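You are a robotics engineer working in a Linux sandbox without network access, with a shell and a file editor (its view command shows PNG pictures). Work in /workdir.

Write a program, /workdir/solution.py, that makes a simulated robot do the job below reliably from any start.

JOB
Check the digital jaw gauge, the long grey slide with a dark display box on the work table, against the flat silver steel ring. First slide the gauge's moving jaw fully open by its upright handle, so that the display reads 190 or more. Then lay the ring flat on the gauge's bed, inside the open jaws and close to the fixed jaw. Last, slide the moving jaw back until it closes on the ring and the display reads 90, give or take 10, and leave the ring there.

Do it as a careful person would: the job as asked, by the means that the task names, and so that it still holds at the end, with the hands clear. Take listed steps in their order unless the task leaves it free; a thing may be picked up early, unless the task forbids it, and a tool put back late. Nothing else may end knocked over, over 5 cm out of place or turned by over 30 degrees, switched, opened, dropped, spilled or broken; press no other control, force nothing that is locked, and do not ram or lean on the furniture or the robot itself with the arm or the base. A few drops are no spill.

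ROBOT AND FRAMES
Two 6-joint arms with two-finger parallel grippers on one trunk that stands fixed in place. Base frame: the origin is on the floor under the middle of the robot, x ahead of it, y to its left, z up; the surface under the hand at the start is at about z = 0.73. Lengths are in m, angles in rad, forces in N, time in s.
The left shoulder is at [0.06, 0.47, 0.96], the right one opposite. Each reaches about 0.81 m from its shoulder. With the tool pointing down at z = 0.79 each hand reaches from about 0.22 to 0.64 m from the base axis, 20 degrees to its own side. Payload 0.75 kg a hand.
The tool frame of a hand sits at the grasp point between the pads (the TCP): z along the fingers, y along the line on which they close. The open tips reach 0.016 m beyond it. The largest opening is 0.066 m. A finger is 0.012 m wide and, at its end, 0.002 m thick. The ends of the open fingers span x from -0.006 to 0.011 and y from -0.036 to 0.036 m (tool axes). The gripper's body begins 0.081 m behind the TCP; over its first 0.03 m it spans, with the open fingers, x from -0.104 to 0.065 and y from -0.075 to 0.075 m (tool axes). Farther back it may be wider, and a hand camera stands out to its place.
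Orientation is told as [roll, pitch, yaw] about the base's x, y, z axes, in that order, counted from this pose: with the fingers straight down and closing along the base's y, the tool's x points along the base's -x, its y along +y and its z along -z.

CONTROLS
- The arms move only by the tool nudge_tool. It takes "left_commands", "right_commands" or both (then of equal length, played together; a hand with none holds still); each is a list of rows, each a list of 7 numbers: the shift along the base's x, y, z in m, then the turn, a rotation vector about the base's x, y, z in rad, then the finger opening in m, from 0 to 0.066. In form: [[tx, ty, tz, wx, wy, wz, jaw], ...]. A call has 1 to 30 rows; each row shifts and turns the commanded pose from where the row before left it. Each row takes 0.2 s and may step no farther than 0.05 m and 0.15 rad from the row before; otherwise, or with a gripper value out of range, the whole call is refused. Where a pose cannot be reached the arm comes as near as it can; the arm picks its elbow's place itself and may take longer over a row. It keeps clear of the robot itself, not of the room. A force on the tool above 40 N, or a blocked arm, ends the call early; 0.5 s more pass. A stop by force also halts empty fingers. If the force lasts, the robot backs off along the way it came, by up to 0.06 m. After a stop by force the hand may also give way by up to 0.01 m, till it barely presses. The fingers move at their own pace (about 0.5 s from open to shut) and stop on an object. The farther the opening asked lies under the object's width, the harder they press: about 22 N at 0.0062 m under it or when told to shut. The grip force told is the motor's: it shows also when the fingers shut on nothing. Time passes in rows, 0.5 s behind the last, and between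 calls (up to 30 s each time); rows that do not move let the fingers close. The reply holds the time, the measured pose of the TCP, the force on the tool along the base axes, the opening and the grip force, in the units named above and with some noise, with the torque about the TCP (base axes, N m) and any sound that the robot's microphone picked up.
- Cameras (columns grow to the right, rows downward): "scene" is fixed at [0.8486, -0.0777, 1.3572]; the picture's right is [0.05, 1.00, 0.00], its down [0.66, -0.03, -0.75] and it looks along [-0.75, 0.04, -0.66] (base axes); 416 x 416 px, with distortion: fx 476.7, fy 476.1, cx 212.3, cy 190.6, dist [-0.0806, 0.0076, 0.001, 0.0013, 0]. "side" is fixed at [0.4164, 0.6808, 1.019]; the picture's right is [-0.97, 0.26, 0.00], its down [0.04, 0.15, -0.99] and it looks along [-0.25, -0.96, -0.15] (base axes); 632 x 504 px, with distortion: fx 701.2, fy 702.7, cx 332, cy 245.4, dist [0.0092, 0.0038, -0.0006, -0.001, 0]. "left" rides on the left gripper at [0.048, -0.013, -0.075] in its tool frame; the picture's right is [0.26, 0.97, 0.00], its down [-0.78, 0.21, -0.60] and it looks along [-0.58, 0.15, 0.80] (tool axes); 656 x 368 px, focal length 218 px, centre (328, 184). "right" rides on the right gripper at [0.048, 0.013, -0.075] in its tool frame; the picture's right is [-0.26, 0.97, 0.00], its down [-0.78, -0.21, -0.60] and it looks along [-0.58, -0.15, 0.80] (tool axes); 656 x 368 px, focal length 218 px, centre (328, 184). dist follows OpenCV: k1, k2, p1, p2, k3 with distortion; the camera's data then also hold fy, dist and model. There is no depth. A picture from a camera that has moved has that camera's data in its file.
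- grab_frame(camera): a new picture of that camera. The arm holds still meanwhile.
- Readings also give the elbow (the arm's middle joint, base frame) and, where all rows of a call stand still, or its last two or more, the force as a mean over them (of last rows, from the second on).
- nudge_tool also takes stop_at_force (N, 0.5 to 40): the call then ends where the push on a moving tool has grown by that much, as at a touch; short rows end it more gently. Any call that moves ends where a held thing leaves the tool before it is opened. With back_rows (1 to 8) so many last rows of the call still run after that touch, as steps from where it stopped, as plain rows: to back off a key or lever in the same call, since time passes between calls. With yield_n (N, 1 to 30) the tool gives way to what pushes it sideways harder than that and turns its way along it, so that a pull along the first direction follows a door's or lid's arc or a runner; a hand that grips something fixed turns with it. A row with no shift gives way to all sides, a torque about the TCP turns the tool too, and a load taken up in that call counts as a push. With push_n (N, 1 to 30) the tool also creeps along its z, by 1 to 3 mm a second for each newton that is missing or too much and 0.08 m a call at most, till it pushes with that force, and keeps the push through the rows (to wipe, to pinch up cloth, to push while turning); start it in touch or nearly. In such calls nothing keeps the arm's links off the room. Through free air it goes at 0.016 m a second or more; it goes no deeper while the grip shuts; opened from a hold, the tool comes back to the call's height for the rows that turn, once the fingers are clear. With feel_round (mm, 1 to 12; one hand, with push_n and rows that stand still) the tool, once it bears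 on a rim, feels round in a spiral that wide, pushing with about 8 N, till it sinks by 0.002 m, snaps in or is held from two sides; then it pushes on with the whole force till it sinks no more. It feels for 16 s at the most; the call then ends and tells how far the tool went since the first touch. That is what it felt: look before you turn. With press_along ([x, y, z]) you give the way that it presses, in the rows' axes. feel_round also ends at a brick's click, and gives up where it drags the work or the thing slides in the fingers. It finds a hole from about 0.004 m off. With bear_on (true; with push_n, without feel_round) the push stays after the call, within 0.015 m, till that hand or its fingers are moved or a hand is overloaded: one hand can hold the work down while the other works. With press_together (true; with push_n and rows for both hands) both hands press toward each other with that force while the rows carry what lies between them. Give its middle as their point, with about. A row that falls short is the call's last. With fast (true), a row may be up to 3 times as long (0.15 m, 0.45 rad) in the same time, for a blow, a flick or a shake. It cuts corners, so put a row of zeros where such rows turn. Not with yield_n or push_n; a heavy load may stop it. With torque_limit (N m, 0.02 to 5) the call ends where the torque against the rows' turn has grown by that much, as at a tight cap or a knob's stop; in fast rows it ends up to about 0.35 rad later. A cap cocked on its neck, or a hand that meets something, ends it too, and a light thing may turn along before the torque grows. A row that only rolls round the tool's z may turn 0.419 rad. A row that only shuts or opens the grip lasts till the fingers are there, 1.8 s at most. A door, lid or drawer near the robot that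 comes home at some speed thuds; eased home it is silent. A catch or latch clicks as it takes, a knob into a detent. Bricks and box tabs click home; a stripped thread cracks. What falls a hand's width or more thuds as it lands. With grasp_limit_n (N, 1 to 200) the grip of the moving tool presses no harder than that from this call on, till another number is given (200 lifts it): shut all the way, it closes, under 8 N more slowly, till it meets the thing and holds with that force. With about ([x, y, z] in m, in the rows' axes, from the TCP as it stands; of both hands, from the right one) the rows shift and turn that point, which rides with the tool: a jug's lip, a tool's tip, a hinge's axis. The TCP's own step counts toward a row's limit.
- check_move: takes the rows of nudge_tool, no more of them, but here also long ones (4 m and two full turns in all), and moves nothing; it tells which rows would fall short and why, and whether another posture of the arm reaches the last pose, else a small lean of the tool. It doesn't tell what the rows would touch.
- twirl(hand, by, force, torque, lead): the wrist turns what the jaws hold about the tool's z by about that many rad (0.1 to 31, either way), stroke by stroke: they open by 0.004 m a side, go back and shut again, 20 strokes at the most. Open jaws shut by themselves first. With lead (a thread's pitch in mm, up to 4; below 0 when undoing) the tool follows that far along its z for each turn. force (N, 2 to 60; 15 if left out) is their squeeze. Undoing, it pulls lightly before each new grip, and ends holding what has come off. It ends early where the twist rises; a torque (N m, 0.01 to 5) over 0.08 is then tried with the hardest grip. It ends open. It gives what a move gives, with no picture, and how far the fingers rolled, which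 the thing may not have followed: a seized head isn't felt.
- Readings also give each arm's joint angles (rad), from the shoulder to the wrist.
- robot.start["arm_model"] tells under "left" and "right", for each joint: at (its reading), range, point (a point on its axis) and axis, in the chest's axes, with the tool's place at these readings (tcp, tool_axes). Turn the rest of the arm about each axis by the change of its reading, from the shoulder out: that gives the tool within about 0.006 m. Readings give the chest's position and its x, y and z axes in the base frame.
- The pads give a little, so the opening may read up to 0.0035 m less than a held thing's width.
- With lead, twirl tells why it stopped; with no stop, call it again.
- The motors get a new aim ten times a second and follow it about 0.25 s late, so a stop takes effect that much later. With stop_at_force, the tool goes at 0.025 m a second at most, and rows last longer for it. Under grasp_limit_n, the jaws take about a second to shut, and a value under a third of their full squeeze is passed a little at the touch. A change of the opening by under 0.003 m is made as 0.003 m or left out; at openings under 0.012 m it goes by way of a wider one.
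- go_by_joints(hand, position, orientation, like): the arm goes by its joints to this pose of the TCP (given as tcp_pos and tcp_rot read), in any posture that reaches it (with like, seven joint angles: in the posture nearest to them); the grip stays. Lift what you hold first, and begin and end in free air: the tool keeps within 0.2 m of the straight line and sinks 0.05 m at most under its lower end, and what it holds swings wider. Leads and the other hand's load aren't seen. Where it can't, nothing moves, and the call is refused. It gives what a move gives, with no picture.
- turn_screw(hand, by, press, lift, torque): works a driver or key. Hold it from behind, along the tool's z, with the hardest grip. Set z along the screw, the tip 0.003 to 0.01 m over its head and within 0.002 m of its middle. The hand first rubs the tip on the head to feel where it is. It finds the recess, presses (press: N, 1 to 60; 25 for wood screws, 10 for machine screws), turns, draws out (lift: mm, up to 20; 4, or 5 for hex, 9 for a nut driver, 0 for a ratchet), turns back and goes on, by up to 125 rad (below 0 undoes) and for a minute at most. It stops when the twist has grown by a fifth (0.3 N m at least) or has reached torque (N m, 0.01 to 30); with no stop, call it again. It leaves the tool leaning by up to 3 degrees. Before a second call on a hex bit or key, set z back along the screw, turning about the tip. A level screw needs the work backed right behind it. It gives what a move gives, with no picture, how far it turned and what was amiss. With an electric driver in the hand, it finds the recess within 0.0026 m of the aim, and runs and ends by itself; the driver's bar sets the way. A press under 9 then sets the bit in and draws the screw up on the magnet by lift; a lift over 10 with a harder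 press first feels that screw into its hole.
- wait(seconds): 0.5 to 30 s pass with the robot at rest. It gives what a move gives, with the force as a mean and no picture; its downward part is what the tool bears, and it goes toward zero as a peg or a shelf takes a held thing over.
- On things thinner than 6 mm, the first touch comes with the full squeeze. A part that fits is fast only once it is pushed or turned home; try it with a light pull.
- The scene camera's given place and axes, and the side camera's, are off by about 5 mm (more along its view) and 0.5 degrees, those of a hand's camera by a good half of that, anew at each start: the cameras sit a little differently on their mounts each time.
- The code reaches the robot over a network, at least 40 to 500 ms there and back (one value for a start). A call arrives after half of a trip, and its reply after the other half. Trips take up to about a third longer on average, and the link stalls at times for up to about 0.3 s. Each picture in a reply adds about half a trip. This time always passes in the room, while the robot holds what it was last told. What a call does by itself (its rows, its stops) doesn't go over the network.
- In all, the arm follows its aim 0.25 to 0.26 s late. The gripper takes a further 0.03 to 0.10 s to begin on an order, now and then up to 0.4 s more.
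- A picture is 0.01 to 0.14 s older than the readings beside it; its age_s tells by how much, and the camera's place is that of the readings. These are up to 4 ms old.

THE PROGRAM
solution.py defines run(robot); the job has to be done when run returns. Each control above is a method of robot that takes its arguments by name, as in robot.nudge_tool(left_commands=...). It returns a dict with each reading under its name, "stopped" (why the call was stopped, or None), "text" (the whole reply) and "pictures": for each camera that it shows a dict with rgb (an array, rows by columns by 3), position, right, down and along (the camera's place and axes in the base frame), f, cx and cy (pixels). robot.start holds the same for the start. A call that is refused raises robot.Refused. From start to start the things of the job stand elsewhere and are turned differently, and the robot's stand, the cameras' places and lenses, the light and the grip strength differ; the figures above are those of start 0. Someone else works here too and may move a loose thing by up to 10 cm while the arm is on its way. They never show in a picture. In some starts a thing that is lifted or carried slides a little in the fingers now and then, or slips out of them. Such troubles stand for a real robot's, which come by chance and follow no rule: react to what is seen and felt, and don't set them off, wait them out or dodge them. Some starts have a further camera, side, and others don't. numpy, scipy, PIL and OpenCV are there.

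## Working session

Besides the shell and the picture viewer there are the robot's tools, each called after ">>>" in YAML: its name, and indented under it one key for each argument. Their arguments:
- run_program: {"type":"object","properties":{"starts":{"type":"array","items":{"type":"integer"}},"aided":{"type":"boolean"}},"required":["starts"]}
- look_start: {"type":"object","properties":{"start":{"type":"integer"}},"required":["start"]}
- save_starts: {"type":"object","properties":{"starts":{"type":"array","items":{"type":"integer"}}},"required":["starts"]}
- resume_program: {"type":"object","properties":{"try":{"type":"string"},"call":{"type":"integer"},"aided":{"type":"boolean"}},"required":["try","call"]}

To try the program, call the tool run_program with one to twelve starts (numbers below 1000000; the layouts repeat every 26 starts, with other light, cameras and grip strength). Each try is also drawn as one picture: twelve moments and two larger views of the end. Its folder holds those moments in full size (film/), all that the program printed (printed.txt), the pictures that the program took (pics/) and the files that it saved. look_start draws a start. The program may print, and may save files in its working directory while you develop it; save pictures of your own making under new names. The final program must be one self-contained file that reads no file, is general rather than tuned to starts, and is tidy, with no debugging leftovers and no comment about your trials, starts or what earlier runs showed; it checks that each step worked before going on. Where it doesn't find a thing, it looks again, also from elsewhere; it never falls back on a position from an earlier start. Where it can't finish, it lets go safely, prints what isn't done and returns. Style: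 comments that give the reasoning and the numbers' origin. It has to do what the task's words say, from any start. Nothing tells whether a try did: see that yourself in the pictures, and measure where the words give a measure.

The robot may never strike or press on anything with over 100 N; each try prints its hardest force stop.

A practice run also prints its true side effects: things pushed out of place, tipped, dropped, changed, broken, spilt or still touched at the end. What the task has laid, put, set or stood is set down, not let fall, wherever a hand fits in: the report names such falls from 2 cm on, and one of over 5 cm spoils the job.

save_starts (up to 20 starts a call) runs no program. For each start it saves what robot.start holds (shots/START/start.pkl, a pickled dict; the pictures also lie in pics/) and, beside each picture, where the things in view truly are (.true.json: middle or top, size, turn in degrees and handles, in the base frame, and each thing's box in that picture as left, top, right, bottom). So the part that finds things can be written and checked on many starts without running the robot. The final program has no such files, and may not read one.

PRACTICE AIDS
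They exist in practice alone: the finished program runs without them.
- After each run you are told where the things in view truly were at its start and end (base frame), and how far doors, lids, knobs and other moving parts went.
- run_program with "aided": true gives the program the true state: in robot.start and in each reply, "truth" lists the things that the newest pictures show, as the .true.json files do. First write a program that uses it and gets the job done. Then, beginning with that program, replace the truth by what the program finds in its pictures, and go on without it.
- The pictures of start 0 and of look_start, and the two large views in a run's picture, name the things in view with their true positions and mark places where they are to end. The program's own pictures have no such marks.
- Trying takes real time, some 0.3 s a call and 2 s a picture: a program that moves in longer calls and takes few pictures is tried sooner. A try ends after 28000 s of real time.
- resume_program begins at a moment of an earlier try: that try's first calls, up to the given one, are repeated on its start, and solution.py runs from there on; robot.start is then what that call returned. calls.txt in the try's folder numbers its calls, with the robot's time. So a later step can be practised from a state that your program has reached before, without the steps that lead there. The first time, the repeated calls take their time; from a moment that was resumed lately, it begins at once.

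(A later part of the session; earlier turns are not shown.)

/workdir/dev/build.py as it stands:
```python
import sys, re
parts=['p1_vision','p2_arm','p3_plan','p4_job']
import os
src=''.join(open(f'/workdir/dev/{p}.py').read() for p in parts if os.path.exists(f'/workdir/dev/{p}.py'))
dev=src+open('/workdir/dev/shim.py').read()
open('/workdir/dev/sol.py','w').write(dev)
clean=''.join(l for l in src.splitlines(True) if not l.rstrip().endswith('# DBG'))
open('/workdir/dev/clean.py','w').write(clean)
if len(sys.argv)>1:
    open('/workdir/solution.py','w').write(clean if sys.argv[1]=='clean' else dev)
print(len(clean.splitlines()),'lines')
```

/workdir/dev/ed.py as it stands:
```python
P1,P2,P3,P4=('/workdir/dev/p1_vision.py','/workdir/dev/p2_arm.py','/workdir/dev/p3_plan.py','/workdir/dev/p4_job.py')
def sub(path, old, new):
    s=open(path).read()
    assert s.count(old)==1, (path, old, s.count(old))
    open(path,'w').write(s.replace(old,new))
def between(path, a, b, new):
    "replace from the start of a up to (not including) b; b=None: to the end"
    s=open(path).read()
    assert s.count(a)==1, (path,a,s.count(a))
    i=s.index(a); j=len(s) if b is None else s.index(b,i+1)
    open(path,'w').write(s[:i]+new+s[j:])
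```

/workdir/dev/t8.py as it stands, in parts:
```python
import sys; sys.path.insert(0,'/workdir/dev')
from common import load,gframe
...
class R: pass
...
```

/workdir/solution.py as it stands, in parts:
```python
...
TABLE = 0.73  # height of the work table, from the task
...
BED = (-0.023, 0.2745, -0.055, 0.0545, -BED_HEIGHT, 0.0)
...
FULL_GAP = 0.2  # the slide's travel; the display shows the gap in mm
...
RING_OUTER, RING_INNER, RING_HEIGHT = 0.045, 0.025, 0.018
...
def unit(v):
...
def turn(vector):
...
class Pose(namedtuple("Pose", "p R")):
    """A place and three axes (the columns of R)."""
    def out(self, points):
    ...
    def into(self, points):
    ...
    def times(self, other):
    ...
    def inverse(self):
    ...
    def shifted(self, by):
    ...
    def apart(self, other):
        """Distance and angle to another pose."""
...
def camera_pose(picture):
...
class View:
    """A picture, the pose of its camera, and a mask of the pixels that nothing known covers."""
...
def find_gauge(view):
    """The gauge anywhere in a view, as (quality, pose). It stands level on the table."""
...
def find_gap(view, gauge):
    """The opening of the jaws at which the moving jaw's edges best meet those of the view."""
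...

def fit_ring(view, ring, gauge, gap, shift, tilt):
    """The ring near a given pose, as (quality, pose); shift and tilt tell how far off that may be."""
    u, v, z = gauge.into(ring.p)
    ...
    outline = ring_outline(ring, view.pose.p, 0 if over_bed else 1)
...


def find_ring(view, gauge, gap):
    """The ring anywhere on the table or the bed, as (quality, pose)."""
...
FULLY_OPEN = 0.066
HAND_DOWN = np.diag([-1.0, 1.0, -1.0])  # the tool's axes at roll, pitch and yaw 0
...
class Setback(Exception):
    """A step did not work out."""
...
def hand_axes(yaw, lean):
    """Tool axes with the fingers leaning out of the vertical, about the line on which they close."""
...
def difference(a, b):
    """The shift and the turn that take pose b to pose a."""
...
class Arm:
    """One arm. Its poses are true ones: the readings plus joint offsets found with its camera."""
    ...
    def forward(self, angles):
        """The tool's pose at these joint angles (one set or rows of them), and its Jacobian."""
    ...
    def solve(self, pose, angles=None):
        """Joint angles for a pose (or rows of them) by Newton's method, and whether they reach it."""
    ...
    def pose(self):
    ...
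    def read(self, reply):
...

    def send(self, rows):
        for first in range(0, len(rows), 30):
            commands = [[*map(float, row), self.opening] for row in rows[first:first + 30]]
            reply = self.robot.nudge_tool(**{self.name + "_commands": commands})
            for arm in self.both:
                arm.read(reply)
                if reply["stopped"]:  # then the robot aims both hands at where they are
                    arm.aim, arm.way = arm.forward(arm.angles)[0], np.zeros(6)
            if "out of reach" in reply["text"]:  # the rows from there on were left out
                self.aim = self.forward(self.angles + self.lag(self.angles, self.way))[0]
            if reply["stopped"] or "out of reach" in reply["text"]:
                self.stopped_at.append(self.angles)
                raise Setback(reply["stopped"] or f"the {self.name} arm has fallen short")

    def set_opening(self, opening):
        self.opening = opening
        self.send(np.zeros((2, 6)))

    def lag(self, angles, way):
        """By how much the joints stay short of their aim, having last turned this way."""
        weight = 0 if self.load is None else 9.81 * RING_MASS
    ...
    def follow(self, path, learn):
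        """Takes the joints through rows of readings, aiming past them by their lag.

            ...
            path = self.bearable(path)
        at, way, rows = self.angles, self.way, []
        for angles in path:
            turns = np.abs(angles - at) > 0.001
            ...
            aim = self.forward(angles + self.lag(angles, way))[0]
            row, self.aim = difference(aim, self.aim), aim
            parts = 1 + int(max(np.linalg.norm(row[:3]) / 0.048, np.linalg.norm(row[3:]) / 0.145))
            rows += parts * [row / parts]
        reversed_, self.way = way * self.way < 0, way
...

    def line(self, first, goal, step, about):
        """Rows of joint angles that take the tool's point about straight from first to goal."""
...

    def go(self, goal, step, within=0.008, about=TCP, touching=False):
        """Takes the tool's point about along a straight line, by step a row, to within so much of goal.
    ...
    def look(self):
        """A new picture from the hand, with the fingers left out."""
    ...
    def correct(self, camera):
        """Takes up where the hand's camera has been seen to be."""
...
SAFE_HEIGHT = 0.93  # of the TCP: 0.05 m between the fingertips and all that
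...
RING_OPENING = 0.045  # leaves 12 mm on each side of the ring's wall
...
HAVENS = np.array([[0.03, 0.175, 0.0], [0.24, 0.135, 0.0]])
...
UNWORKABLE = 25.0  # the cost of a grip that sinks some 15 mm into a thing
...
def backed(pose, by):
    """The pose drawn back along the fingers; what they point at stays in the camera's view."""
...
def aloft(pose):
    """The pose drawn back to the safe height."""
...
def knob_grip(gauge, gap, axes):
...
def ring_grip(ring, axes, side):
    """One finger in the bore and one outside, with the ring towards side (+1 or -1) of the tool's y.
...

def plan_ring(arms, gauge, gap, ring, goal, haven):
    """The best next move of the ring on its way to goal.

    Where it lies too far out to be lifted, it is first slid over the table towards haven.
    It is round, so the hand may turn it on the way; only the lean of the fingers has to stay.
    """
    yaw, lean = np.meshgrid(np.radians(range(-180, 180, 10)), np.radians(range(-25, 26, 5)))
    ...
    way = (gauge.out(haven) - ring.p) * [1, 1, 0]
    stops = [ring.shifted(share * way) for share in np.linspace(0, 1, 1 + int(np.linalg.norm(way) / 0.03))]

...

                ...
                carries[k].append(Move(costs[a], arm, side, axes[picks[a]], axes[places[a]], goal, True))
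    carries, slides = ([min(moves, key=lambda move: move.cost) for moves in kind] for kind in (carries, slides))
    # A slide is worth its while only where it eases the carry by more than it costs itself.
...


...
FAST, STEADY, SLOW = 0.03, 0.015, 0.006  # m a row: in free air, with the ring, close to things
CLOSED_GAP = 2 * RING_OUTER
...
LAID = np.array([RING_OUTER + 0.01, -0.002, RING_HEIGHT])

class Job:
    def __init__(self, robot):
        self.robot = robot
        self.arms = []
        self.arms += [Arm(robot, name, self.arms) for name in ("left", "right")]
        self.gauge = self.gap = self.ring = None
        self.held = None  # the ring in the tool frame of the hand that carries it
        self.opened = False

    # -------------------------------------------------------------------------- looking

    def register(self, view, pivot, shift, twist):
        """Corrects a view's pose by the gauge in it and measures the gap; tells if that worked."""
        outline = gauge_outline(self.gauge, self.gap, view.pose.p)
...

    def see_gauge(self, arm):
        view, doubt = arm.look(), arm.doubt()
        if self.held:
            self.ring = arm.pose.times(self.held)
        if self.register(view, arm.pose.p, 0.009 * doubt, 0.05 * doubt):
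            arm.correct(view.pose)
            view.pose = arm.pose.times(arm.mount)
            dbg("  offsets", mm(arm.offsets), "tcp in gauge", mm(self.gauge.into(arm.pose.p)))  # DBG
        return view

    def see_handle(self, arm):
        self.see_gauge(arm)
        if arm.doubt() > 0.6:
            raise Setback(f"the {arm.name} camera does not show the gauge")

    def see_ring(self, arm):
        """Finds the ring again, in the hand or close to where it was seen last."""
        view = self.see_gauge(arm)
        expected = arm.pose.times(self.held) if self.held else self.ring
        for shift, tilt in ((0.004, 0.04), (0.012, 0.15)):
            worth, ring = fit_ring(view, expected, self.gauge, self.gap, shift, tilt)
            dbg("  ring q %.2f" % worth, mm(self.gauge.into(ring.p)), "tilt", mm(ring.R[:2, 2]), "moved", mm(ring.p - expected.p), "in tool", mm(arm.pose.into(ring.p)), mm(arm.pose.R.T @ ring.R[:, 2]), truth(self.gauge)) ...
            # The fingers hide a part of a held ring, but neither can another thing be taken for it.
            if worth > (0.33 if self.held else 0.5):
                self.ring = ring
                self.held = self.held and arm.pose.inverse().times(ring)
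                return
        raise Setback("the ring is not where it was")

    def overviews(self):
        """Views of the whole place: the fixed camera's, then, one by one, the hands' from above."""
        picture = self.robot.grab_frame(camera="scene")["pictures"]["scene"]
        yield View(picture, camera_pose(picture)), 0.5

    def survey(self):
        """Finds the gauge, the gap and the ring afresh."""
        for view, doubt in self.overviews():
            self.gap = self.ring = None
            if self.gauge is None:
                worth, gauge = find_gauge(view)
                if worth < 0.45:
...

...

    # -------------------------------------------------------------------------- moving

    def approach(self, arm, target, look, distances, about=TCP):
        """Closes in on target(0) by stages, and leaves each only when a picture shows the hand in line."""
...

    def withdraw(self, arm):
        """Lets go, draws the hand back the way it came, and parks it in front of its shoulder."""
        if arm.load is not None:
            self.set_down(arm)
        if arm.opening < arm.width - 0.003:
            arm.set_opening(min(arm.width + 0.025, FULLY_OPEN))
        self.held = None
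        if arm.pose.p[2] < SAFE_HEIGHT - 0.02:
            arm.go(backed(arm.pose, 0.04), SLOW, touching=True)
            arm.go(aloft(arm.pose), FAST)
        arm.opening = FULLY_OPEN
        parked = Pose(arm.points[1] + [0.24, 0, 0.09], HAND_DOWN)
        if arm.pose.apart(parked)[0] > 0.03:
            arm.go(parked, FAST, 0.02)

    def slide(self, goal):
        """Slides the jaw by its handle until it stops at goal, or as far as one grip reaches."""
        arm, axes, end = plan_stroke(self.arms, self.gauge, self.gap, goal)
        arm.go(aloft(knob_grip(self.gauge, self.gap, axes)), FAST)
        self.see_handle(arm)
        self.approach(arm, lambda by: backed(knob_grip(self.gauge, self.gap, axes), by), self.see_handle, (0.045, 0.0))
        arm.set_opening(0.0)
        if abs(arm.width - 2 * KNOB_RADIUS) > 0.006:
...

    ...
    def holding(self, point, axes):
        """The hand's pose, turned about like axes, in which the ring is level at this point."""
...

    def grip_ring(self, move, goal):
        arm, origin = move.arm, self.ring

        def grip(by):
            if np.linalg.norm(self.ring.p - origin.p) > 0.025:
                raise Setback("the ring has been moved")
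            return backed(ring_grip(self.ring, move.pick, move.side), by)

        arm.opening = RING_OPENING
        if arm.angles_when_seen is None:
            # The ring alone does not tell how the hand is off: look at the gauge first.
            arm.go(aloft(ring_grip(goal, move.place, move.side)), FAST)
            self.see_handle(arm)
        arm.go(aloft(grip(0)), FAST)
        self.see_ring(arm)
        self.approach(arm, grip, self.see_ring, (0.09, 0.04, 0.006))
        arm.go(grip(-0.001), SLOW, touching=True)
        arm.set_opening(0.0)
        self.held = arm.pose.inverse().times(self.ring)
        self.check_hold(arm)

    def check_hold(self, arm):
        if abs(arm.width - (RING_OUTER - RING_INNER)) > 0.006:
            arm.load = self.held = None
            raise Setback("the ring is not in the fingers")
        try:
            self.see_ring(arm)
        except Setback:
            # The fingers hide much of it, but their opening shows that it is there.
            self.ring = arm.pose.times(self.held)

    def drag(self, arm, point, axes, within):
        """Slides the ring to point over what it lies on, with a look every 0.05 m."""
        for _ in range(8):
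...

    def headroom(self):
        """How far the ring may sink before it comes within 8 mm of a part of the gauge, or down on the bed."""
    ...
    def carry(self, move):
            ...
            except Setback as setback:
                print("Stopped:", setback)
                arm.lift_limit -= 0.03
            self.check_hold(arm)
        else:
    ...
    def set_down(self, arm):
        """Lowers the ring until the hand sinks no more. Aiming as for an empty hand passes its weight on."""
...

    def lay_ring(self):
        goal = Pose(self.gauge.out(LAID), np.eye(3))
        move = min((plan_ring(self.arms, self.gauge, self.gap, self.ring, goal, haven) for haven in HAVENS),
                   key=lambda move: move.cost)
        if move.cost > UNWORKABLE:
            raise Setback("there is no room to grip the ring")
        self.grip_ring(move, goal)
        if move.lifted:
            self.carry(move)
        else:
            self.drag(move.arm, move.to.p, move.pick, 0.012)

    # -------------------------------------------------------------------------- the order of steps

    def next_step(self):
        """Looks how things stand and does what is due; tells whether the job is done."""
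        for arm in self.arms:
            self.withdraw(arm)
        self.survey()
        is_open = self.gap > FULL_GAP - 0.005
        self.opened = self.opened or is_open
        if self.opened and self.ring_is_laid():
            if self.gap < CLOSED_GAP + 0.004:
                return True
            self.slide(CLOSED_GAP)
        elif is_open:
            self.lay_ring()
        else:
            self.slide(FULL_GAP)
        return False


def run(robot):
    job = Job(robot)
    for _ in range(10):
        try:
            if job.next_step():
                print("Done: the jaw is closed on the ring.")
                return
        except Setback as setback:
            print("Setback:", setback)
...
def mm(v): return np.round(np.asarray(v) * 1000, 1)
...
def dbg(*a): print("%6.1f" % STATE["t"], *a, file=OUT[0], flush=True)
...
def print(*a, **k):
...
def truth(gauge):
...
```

```bash
cd /workdir/dev && cp -r /workdir/dev /tmp/dev_backup_1 && cat > /tmp/e.py <<'EOF'
import sys; sys.path.insert(0,'/workdir/dev')
from ed import *

# ---- arm
between(P2, "    def send(self, rows):", "    def set_opening(self, opening):", '''    def send(self, rows):
        for first in range(0, len(rows), 30):  # so many rows fit in a call
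            commands = [[*map(float, row), self.opening] for row in rows[first:first + 30]]
            try:
                reply = self.robot.nudge_tool(**{self.name + "_commands": commands})
            except self.robot.Refused as refusal:
                raise Setback(refusal)
            for row in np.array(commands):
                self.aim = Pose(self.aim.p + row[:3], turn(row[3:6]) @ self.aim.R)
            for arm in self.both:
                arm.read(reply)
                if reply["stopped"]:  # then the robot aims both hands at where they are
                    arm.aim, arm.way = arm.forward(arm.angles)[0], np.zeros(6)
            if "out of reach" in reply["text"]:  # the rows from there on were left out
                self.aim = self.forward(self.angles + self.lag(self.angles, self.way))[0]
            if reply["stopped"] or "out of reach" in reply["text"]:
                self.stopped_at.append(self.angles)
                raise Setback(reply["stopped"] or f"the {self.name} arm has fallen short")

''')
sub(P2, '''        at, way, rows = self.angles, self.way, []
''', '''        at, way, last, rows = self.angles, self.way, self.aim, []
''')
sub(P2, '''            row, self.aim = difference(aim, self.aim), aim
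            parts = 1 + int(max(np.linalg.norm(row[:3]) / 0.048, np.linalg.norm(row[3:]) / 0.145))
''', '''            row, last = difference(aim, last), aim
            # A row may be 0.05 m and 0.15 rad long.
            parts = 1 + int(max(np.linalg.norm(row[:3]) / 0.048, np.linalg.norm(row[3:]) / 0.145))
''')
sub(P2, '''    def line(self, first, goal, step, about):''', '''    def relax(self):
        """Aims the arm at where it is, so that it does not spring off when the fingers open."""
        self.way = np.zeros(6)
        self.follow(self.angles[None], False)

    def within_reach(self, pose):
        """The pose, drawn in towards the shoulder until the elbow is bent by 0.5 or as much as now."""
        shifts = np.arange(0, 0.15, 0.002)[:, None] * unit((self.points[0] - pose.p) * [1, 1, 0])
        angles, reached = self.solve(Pose(pose.p + shifts, np.tile(pose.R, (len(shifts), 1, 1))))
        bent = angles[:, 2] >= min(0.5 + max(self.offsets[2], 0), self.angles[2] + self.offsets[2])
        return pose.shifted(shifts[np.argmax(reached & bent)])

    def line(self, first, goal, step, about):''')

# ---- plan
sub(P3, '''def plan_ring(arms, gauge, gap, ring, goal, haven):
    """The best next move of the ring on its way to goal.

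    Where it lies too far out to be lifted, it is first slid over the table towards haven.
    It is round, so the hand may turn it on the way; only the lean of the fingers has to stay.
    """''', '''def plan_ring(arms, gauge, gap, ring, goal, haven):
    """For stops from the ring to haven: the best slides to them, and the best carries on to goal.

    The ring is round, so the hand may turn it on the way; only the lean of the fingers has to stay.
    """''')
sub(P3, "np.linspace(0, 1, 1 + int(np.linalg.norm(way) / 0.03))]", "np.linspace(0, 1, max(2, 1 + int(np.linalg.norm(way) / 0.03)))]")
between(P3, "    carries, slides = ([min(moves", None, '''    return [[min(moves, key=lambda move: move.cost) for moves in kind] for kind in (slides, carries)]


def next_move(arms, gauge, gap, ring, goal, toll):
    """The best next move of the ring on its way to goal.

    Where it lies too far out to be lifted, it is first slid over the table towards a haven.
    That is worth while only where it eases the carry by more than its own cost and a toll.
    """
    options = []
    if lies_on_bed(ring, gauge):
        slides, _ = plan_ring(arms, gauge, gap, ring, goal, gauge.into(goal.p))
        options.append((0, slides[-1]))
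    else:
        for haven in HAVENS:
            slides, carries = plan_ring(arms, gauge, gap, ring, goal, haven)
            options.append((carries[0].cost, carries[0]))
            # Where no carry is any good yet, the longest slide is the best.
            options += [(toll + 0.7 * slide.cost + 0.3 * k + min(carry.cost, UNWORKABLE - 5 - k), slide)
                        for k, (slide, carry) in enumerate(zip(slides, carries)) if k]
    for c, o in options: dbg("option %.1f own %.1f" % (c, o.cost), o.arm.name, o.side, o.lifted, mm(gauge.into(o.to.p)), "lean %.0f yaw %.0f -> %.0f" % tuple(np.degrees([np.arcsin(o.pick[2, 0]), np.arctan2(-o.pick[0, 1], o.pick[1, 1]), np.arctan2(-o.place[0, 1], o.place[1, 1])])))  # DBG
    options = [(cost, move) for cost, move in options if move.cost < UNWORKABLE]
    if not options:
        raise Setback("there is no room to grip the ring")
    return min(options, key=lambda option: option[0])[1]
''')

# ---- vision
sub(P1, '''def fit_ring(view, ring, gauge, gap, shift, tilt):''', '''def lies_on_bed(ring, gauge):
    """Whether the ring is level, within 6 degrees, and at the bed's height, within 6 mm."""
    u, v, z = gauge.into(ring.p)
    return BED[0] < u < BED[1] and BED[2] < v < BED[3] and abs(z - RING_HEIGHT) < 0.006 and ring.R[2, 2] > np.cos(0.1)


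def settled(ring, gauge):
    """A ring that is seen about level on the table or the bed lies exactly so."""
    for height in (TABLE + RING_HEIGHT, gauge.p[2] + RING_HEIGHT):
        if abs(ring.p[2] - height) < 0.004 and ring.R[2, 2] > np.cos(0.06):
            return Pose(np.r_[ring.p[:2], height], np.eye(3))
    return ring


def fit_ring(view, ring, gauge, gap, shift, tilt):''')

# ---- job
between(P4, "class Job:", "    def register(self", '''class Job:
    def __init__(self, robot):
        self.robot = robot
        self.arms = []
        self.arms += [Arm(robot, name, self.arms) for name in ("left", "right")]
        self.gauge = self.gap = self.ring = None
        self.held = None  # the ring in the tool frame of the hand that carries it
        self.opened = self.laid = False
        self.ring_slides = 0

    # -------------------------------------------------------------------------- looking

''')
between(P4, "    def see_gauge(self, arm):", "    # -------------------------------------------------------------------------- moving", '''    def see_gauge(self, arm):
        """A view from the hand; where it shows enough of the gauge, that corrects the arm's pose."""
        view, doubt = arm.look(), arm.doubt()
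        if self.register(view, arm.pose.p, 0.009 * doubt, 0.05 * doubt):
            arm.correct(view.pose)
            view.pose = arm.pose.times(arm.mount)
            dbg("  offsets", mm(arm.offsets), "tcp in gauge", mm(self.gauge.into(arm.pose.p)))  # DBG
        return view

    def align_on_gauge(self, arm):
        self.see_gauge(arm)
        if arm.doubt() > 0.6:
            raise Setback(f"the {arm.name} camera does not show the gauge")

    def ring_near(self, view, expected, least):
        """The ring in a view, looked for first closely and then more widely round the expected pose."""
        for shift, tilt in ((0.004, 0.04), (0.012, 0.15)):
            worth, ring = fit_ring(view, expected, self.gauge, self.gap, shift, tilt)
            dbg("  ring q %.2f" % worth, mm(self.gauge.into(ring.p)), "tilt", mm(ring.R[:2, 2]), "moved", mm(ring.p - expected.p), truth(self.gauge))  # DBG
            if worth > least:
                return ring
        return None

    def align_on_ring(self, arm, view=None):
        """Close over the ring the camera shows little of the gauge, so the ring tells where the hand is."""
        view = view or arm.look()
        ring = self.ring_near(view, self.ring, 0.5)
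        # An arm that has seen the gauge is not 20 mm off.
        if ring is None or ring.apart(self.ring)[0] > 0.02:
            raise Setback("the ring is not where it was")
        arm.correct(self.ring.times(ring.inverse()).times(view.pose))

    def check_hold(self, arm):
        """Checks that the ring is in the fingers, and sees how it sits there: it may slide."""
        if abs(arm.width - (RING_OUTER - RING_INNER)) > 0.006:
            arm.load = self.held = None
            raise Setback("the ring is not in the fingers")
        self.ring = arm.pose.times(self.held)
        view = self.see_gauge(arm) if self.ring.p[2] > self.gauge.p[2] + 0.012 else arm.look()
        # The fingers hide much of it. If too much, their opening has to do.
        expected = arm.pose.times(self.held)
        self.ring = self.ring_near(view, expected, 0.33) or expected
        self.held = arm.pose.inverse().times(self.ring)
        dbg("  held", mm(self.held.p), mm(self.held.R[:, 2]), "w", mm(arm.width))  # DBG

    def overviews(self):
        """Views of the whole place, each with its doubt: the fixed camera's, then the hands' from above."""
        picture = self.robot.grab_frame(camera="scene")["pictures"]["scene"]
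        yield View(picture, camera_pose(picture)), 0.5
        for x, lean in ((0.3, -0.3), (0.4, 0.0)):
            for arm in self.arms:
                arm.go(Pose(np.array([x, 0.12 * np.sign(arm.points[0, 1]), 1.0]), hand_axes(0.0, lean)), FAST, 0.02)
                view, doubt = arm.look(), 2 * arm.doubt()
                self.withdraw(arm)
                yield view, doubt

    def survey(self):
        """Finds the gauge, the gap and the ring afresh."""
        for view, doubt in self.overviews():
            self.gap = self.ring = None
            if self.gauge is None:
                worth, gauge = find_gauge(view)
                if worth < 0.45:
                    continue
                self.gauge = gauge
            if not self.register(view, self.gauge.p, 0.009 * doubt, 0.02 * doubt):
                continue
            self.gap = find_gap(view, self.gauge)
            worth, ring = find_ring(view, self.gauge, self.gap)
            dbg("survey ring q %.2f" % worth, ring and mm(self.gauge.into(ring.p)), ring and ring.p, "tilt", ring and mm(ring.R[:2, 2]), "gap", mm(self.gap), truth(self.gauge))  # DBG
            if worth > 0.55:
                self.ring = settled(ring, self.gauge)
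                self.register(view, self.gauge.p, 0.002, 0.005)
                return
        raise Setback("the gauge or the ring is not to be seen")

''')
between(P4, "    def withdraw(self, arm):", "    def slide(self, goal):", '''    def withdraw(self, arm):
        """Lets go, draws the hand back the way it came, and parks it in front of its shoulder."""
        if arm.load is not None:
            self.set_down(arm)
        if arm.opening < arm.width - 0.003:
            arm.relax()
            arm.set_opening(min(arm.width + 0.025, FULLY_OPEN))
        self.held = None
        if arm.pose.p[2] < SAFE_HEIGHT - 0.02:
            arm.go(arm.within_reach(backed(arm.pose, 0.045)), SLOW, touching=True)
            arm.go(arm.within_reach(aloft(arm.pose)), FAST)
        arm.opening = FULLY_OPEN
        parked = Pose(arm.points[1] + [0.24, 0, 0.09], HAND_DOWN)
        if arm.pose.apart(parked)[0] > 0.03:
            arm.go(parked, FAST, 0.02)

''')
sub(P4, '''        arm.go(aloft(knob_grip(self.gauge, self.gap, axes)), FAST)
        self.see_handle(arm)
        self.approach(arm, lambda by: backed(knob_grip(self.gauge, self.gap, axes), by), self.see_handle, (0.045, 0.0))
''', '''
        def grip(by):
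            return backed(knob_grip(self.gauge, self.gap, axes), by)

        arm.go(arm.within_reach(aloft(grip(0))), FAST)
        self.align_on_gauge(arm)
        self.approach(arm, grip, self.align_on_gauge, (0.045, 0.0))
''')
between(P4, "    def grip_ring(self, move, goal):", "    def headroom(self):", '''    def grip_ring(self, move, goal):
        arm = move.arm

        def grip(by):
            return backed(ring_grip(self.ring, move.pick, move.side), by)

        arm.opening = RING_OPENING
        if arm.angles_when_seen is None:
            # The ring alone does not tell how the hand is turned: look at the gauge first.
            arm.go(arm.within_reach(aloft(ring_grip(goal, move.place, move.side))), FAST)
            self.align_on_gauge(arm)
        arm.go(arm.within_reach(aloft(grip(0))), FAST)
        self.align_on_ring(arm, self.see_gauge(arm))
        self.approach(arm, grip, self.align_on_ring, (0.09, 0.04, 0.006))
        arm.go(grip(-0.001), SLOW, touching=True)
        arm.set_opening(0.0)
        self.held = arm.pose.inverse().times(self.ring)
        self.check_hold(arm)

    def drag(self, arm, point, axes, within):
        """Slides the ring towards point over what it lies on, with a look every 0.05 m."""
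        height = self.ring.p[2]
        for _ in range(3 + int(np.linalg.norm(point - self.ring.p) / 0.045)):
            way = (point - self.ring.p)[:2]
            dbg("drag", mm(way))  # DBG
            if np.linalg.norm(way) < within:
                return
            # The ring's friction holds the soft arm back by some 3 mm.
            to = self.ring.p[:2] + unit(way) * min(np.linalg.norm(way) + 0.003, 0.05)
            arm.go(self.holding(np.r_[to, height], axes), SLOW, about=self.held.p, touching=True)
            self.check_hold(arm)

''')
sub(P4, '''                print("Stopped:", setback)
                arm.lift_limit -= 0.03
''', '''                print("The carry was held up:", setback)
                arm.lift_limit -= 0.03  # in case that was the shoulder's doing
''')
between(P4, "    def lay_ring(self):", None, '''    def lay_ring(self):
        goal = Pose(self.gauge.out(LAID), np.eye(3))
        # The toll grows with each slide, lest the ring be pushed to and fro.
        move = next_move(self.arms, self.gauge, self.gap, self.ring, goal, 1 + 3 * self.ring_slides)
        within = 0.007 if lies_on_bed(self.ring, self.gauge) else 0.012
        self.grip_ring(move, goal)
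        if move.lifted:
            self.carry(move)
        else:
            self.ring_slides += 1
            self.drag(move.arm, move.to.p, move.pick, within)

    # -------------------------------------------------------------------------- the order of steps

    def next_step(self):
        """Looks how things stand, with the hands clear, and does what is due; tells if all is done."""
        for arm in self.arms:
            self.withdraw(arm)
        self.survey()
        is_open = self.gap > FULL_GAP - 0.005  # the task asks for 190 mm; the gap is seen to 3 mm
        self.opened = self.opened or is_open
        # The jaw will push the ring home, but not sideways: there it has to lie well within the jaws.
        u, v, _ = self.gauge.into(self.ring.p) - LAID
        self.laid = self.opened and lies_on_bed(self.ring, self.gauge) and abs(u) < 0.016 and abs(v) < 0.014
        if self.laid and self.gap < CLOSED_GAP + 0.0025:
            return True
        if self.laid:
            self.slide(CLOSED_GAP)
        elif is_open:
            self.lay_ring()
        else:
            self.slide(FULL_GAP)
        return False


def run(robot):
    job = Job(robot)
    for _ in range(25):  # the job takes 4 to 8 steps; the rest are for setbacks
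        try:
            if job.next_step():
                print(f"Done: the jaw is closed on the ring, at a gap of {1000 * job.gap:.0f} mm.")
                return
        except Setback as setback:
            print("Looking again, since", setback)
    for arm in job.arms:
        try:
            job.withdraw(arm)
        except Setback as setback:
            print(f"The {arm.name} hand is not parked, since", setback)
    steps = ["opening the jaw", "laying the ring on the bed", "closing the jaw on the ring"]
    print("Not done:", ", ".join(steps[job.opened + job.laid:]))
''')
EOF
python3 /tmp/e.py && cd /workdir && python3 dev/build.py dev && python3 -m pyflakes solution.py 2>/dev/null | head; cat dev/t8.py | head -50
```

```text
1185 lines
import sys; sys.path.insert(0,'/workdir/dev')
from common import load,gframe
from sol import *
import sol
sol.dbg=lambda *a:None
class R: pass
def desc(c): return "%s %+d lean %3.0f yaw %4.0f -> %4.0f" % (c.arm.name[0],c.side,*np.degrees([np.arcsin(c.pick[2, 0]), bearing(-1j*0+c.pick[:, 1].real) if 0 else np.arctan2(-c.pick[0,1],c.pick[1,1]), np.arctan2(-c.place[0,1],c.place[1,1])]))
for i in range(int(sys.argv[1]),26,2):
    s,T=load(i); o,A=gframe(T); g=Pose(o,A); r=Pose(np.array(T['ring gauge']['centre'])+[0,0,.009],np.eye(3))
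    rb=R(); rb.start=s
    arms=[Arm(rb,n,[]) for n in('left','right')]; t2=time.time(); goal=Pose(g.out(LAID),np.eye(3)); out='%2d'%i
    for _ in range(3):
        c=min((plan_ring(arms,g,0.2,r,goal,h) for h in HAVENS),key=lambda m:m.cost)
        if c.lifted: break
        out+=' slide %+4.0f mm %s |'%(1000*np.linalg.norm(c.to.p-r.p)*np.sign((c.to.p-r.p)@A[:,0]),desc(c)[:22]); r=c.to
    a=c.arm; held=ring_grip(r,c.pick,c.side).inverse().times(r).p; a.load=held
    q=a.solve(ring_grip(r,c.pick,c.side))[0]; M0=a.moment(q,held); a.angles=q; dev=[]
    top=r.shifted((goal.p[2]+CARRY_HEIGHT-r.p[2])*UP)
    for P in (ring_grip(top,c.pick,c.side),ring_grip(goal.shifted(CARRY_HEIGHT*UP),c.place,c.side),ring_grip(goal,c.place,c.side)):
        p=a.line(a.angles,P,0.015,held); b=a.bearable(p); dev.append(np.linalg.norm(a.forward(p)[0].p-a.forward(b)[0].p,axis=1).max()); a.angles=b[-1]; q3=locals().get('q3',[]); dev.append(b[-1][2]/1000)
    print(out,'carry %.1f'%c.cost,desc(c),'M %.2f %.2f'%(M0,a.moment(a.angles,held)),'dev',mm(dev[::2]),'q3',mm(dev[1::2]),'t %.1f'%(time.time()-t2),flush=True)
```

```bash
cd /workdir/dev && sed -i 's/c=min((plan_ring(arms,g,0.2,r,goal,h) for h in HAVENS),key=lambda m:m.cost)/c=next_move(arms,g,0.2,r,goal,1+3*_)/' t8.py && export OMP_NUM_THREADS=1 && (python3 t8.py 0 > /tmp/a0.txt & python3 t8.py 1 > /tmp/a1.txt; wait; cat /tmp/a0.txt /tmp/a1.txt | sort -n | cut -c1-190)
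```

```text
 0 slide -141 mm r -1 lean -10 yaw -170 | carry 4.1 r -1 lean  -5 yaw   -0 ->   20 M 1.06 1.33 dev [0. 0. 0.] q3 [1.6 0.9 1. ] t 12.2
 1 carry 2.1 r -1 lean  -5 yaw   10 ->   10 M 1.01 1.29 dev [0. 0. 0.] q3 [1.7 1.1 1.1] t 6.9
 2 carry 4.4 r -1 lean  -5 yaw   90 ->   20 M 1.06 1.33 dev [0. 0. 0.] q3 [1.7 0.9 1. ] t 6.3
 3 carry 3.3 r -1 lean  -5 yaw   -0 ->   20 M 1.01 1.33 dev [0. 0. 0.] q3 [1.7 0.9 1. ] t 6.9
 4 carry 2.3 r -1 lean  -5 yaw   10 ->   10 M 1.04 1.29 dev [0. 0. 0.] q3 [1.7 1.1 1.1] t 6.9
 5 carry 4.6 l +1 lean -20 yaw -180 -> -130 M 0.70 0.91 dev [0. 0. 0.] q3 [2.2 1.9 1.9] t 6.6
 6 carry 5.5 l -1 lean -10 yaw   -0 ->   -0 M 1.11 1.39 dev [0. 0. 0.] q3 [1.6 0.8 0.9] t 6.0
 7 slide -105 mm r -1 lean  -5 yaw   -0 | carry 4.7 r -1 lean -15 yaw   10 ->   20 M 1.05 1.37 dev [0. 0. 0.] q3 [1.7 0.9 1. ] t 14.7
 8 carry 6.3 l -1 lean -10 yaw  -70 ->  -10 M 1.11 1.39 dev [0. 0. 0.] q3 [1.6 0.8 0.9] t 6.3
 9 slide  -31 mm r +1 lean  -5 yaw   -0 | carry 5.8 r -1 lean -15 yaw  100 ->   20 M 1.11 1.37 dev [0. 0. 0.] q3 [1.7 0.9 1. ] t 14.9
10 slide  -72 mm r +1 lean   0 yaw   90 | carry 4.8 r -1 lean -15 yaw   -0 ->   20 M 1.05 1.37 dev [0. 0. 0.] q3 [1.7 0.9 1. ] t 14.4
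11 slide  -39 mm r -1 lean  -5 yaw   -0 | carry 4.8 r -1 lean -15 yaw   10 ->   20 M 1.06 1.37 dev [0. 0. 0.] q3 [1.7 0.9 1. ] t 14.5
12 slide -119 mm r -1 lean   0 yaw   90 | carry 4.6 r -1 lean -15 yaw   -0 ->   20 M 1.04 1.37 dev [0. 0. 0.] q3 [1.7 0.9 1. ] t 14.3
13 slide -103 mm r -1 lean -20 yaw -180 | carry 3.0 r -1 lean  -5 yaw   -0 ->   20 M 1.02 1.33 dev [0. 0. 0.] q3 [1.7 0.9 1. ] t 15.6
14 carry 2.9 r +1 lean  -5 yaw   90 ->  100 M 1.01 1.30 dev [0. 0. 0.] q3 [1.7 1.  1. ] t 7.6
15 carry 2.3 r -1 lean  -5 yaw   -0 ->   10 M 0.98 1.29 dev [0. 0. 0.] q3 [1.8 1.1 1.1] t 7.6
16 slide -135 mm r -1 lean   0 yaw   90 | carry 4.6 r -1 lean -15 yaw   -0 ->   20 M 1.04 1.37 dev [0. 0. 0.] q3 [1.7 0.9 1. ] t 14.3
17 slide  +70 mm l -1 lean   0 yaw  -90 | carry 6.2 l -1 lean -10 yaw  -80 ->  -10 M 1.05 1.39 dev [0. 0. 0.] q3 [1.7 0.8 0.9] t 11.9
18 carry 4.7 r -1 lean -15 yaw   -0 ->   20 M 1.05 1.37 dev [0. 0. 0.] q3 [1.7 0.9 1. ] t 7.1
19 slide  -31 mm l -1 lean  -5 yaw   -0 | carry 8.4 l -1 lean -20 yaw   -0 ->  -10 M 1.15 1.44 dev [0. 0. 0.] q3 [1.6 0.8 0.8] t 13.7
20 carry 10.4 r -1 lean -20 yaw  120 ->   20 M 1.12 1.43 dev [0. 0. 0.] q3 [1.6 0.7 0.8] t 7.8
21 slide  -95 mm r -1 lean  -5 yaw   -0 | carry 4.7 r -1 lean -15 yaw   10 ->   20 M 1.06 1.37 dev [0. 0. 0.] q3 [1.7 0.9 1. ] t 15.1
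22 slide -127 mm r -1 lean   5 yaw   -0 | carry 3.4 r -1 lean  -5 yaw   -0 ->   20 M 1.00 1.33 dev [0. 0. 0.] q3 [1.7 0.9 1. ] t 14.0
23 slide -101 mm r -1 lean   0 yaw   -0 | carry 3.4 r -1 lean  -5 yaw   -0 ->   20 M 1.00 1.33 dev [0. 0. 0.] q3 [1.7 0.9 1. ] t 13.4
24 slide -161 mm r +1 lean   0 yaw   10 | carry 3.7 r -1 lean  -5 yaw   -0 ->   20 M 1.07 1.33 dev [0. 0. 0.] q3 [1.6 0.9 1. ] t 13.8
25 carry 2.8 r -1 lean   0 yaw   -0 ->   10 M 0.95 1.28 dev [0. 0. 0.] q3 [1.8 1.  1.1] t 7.2
```

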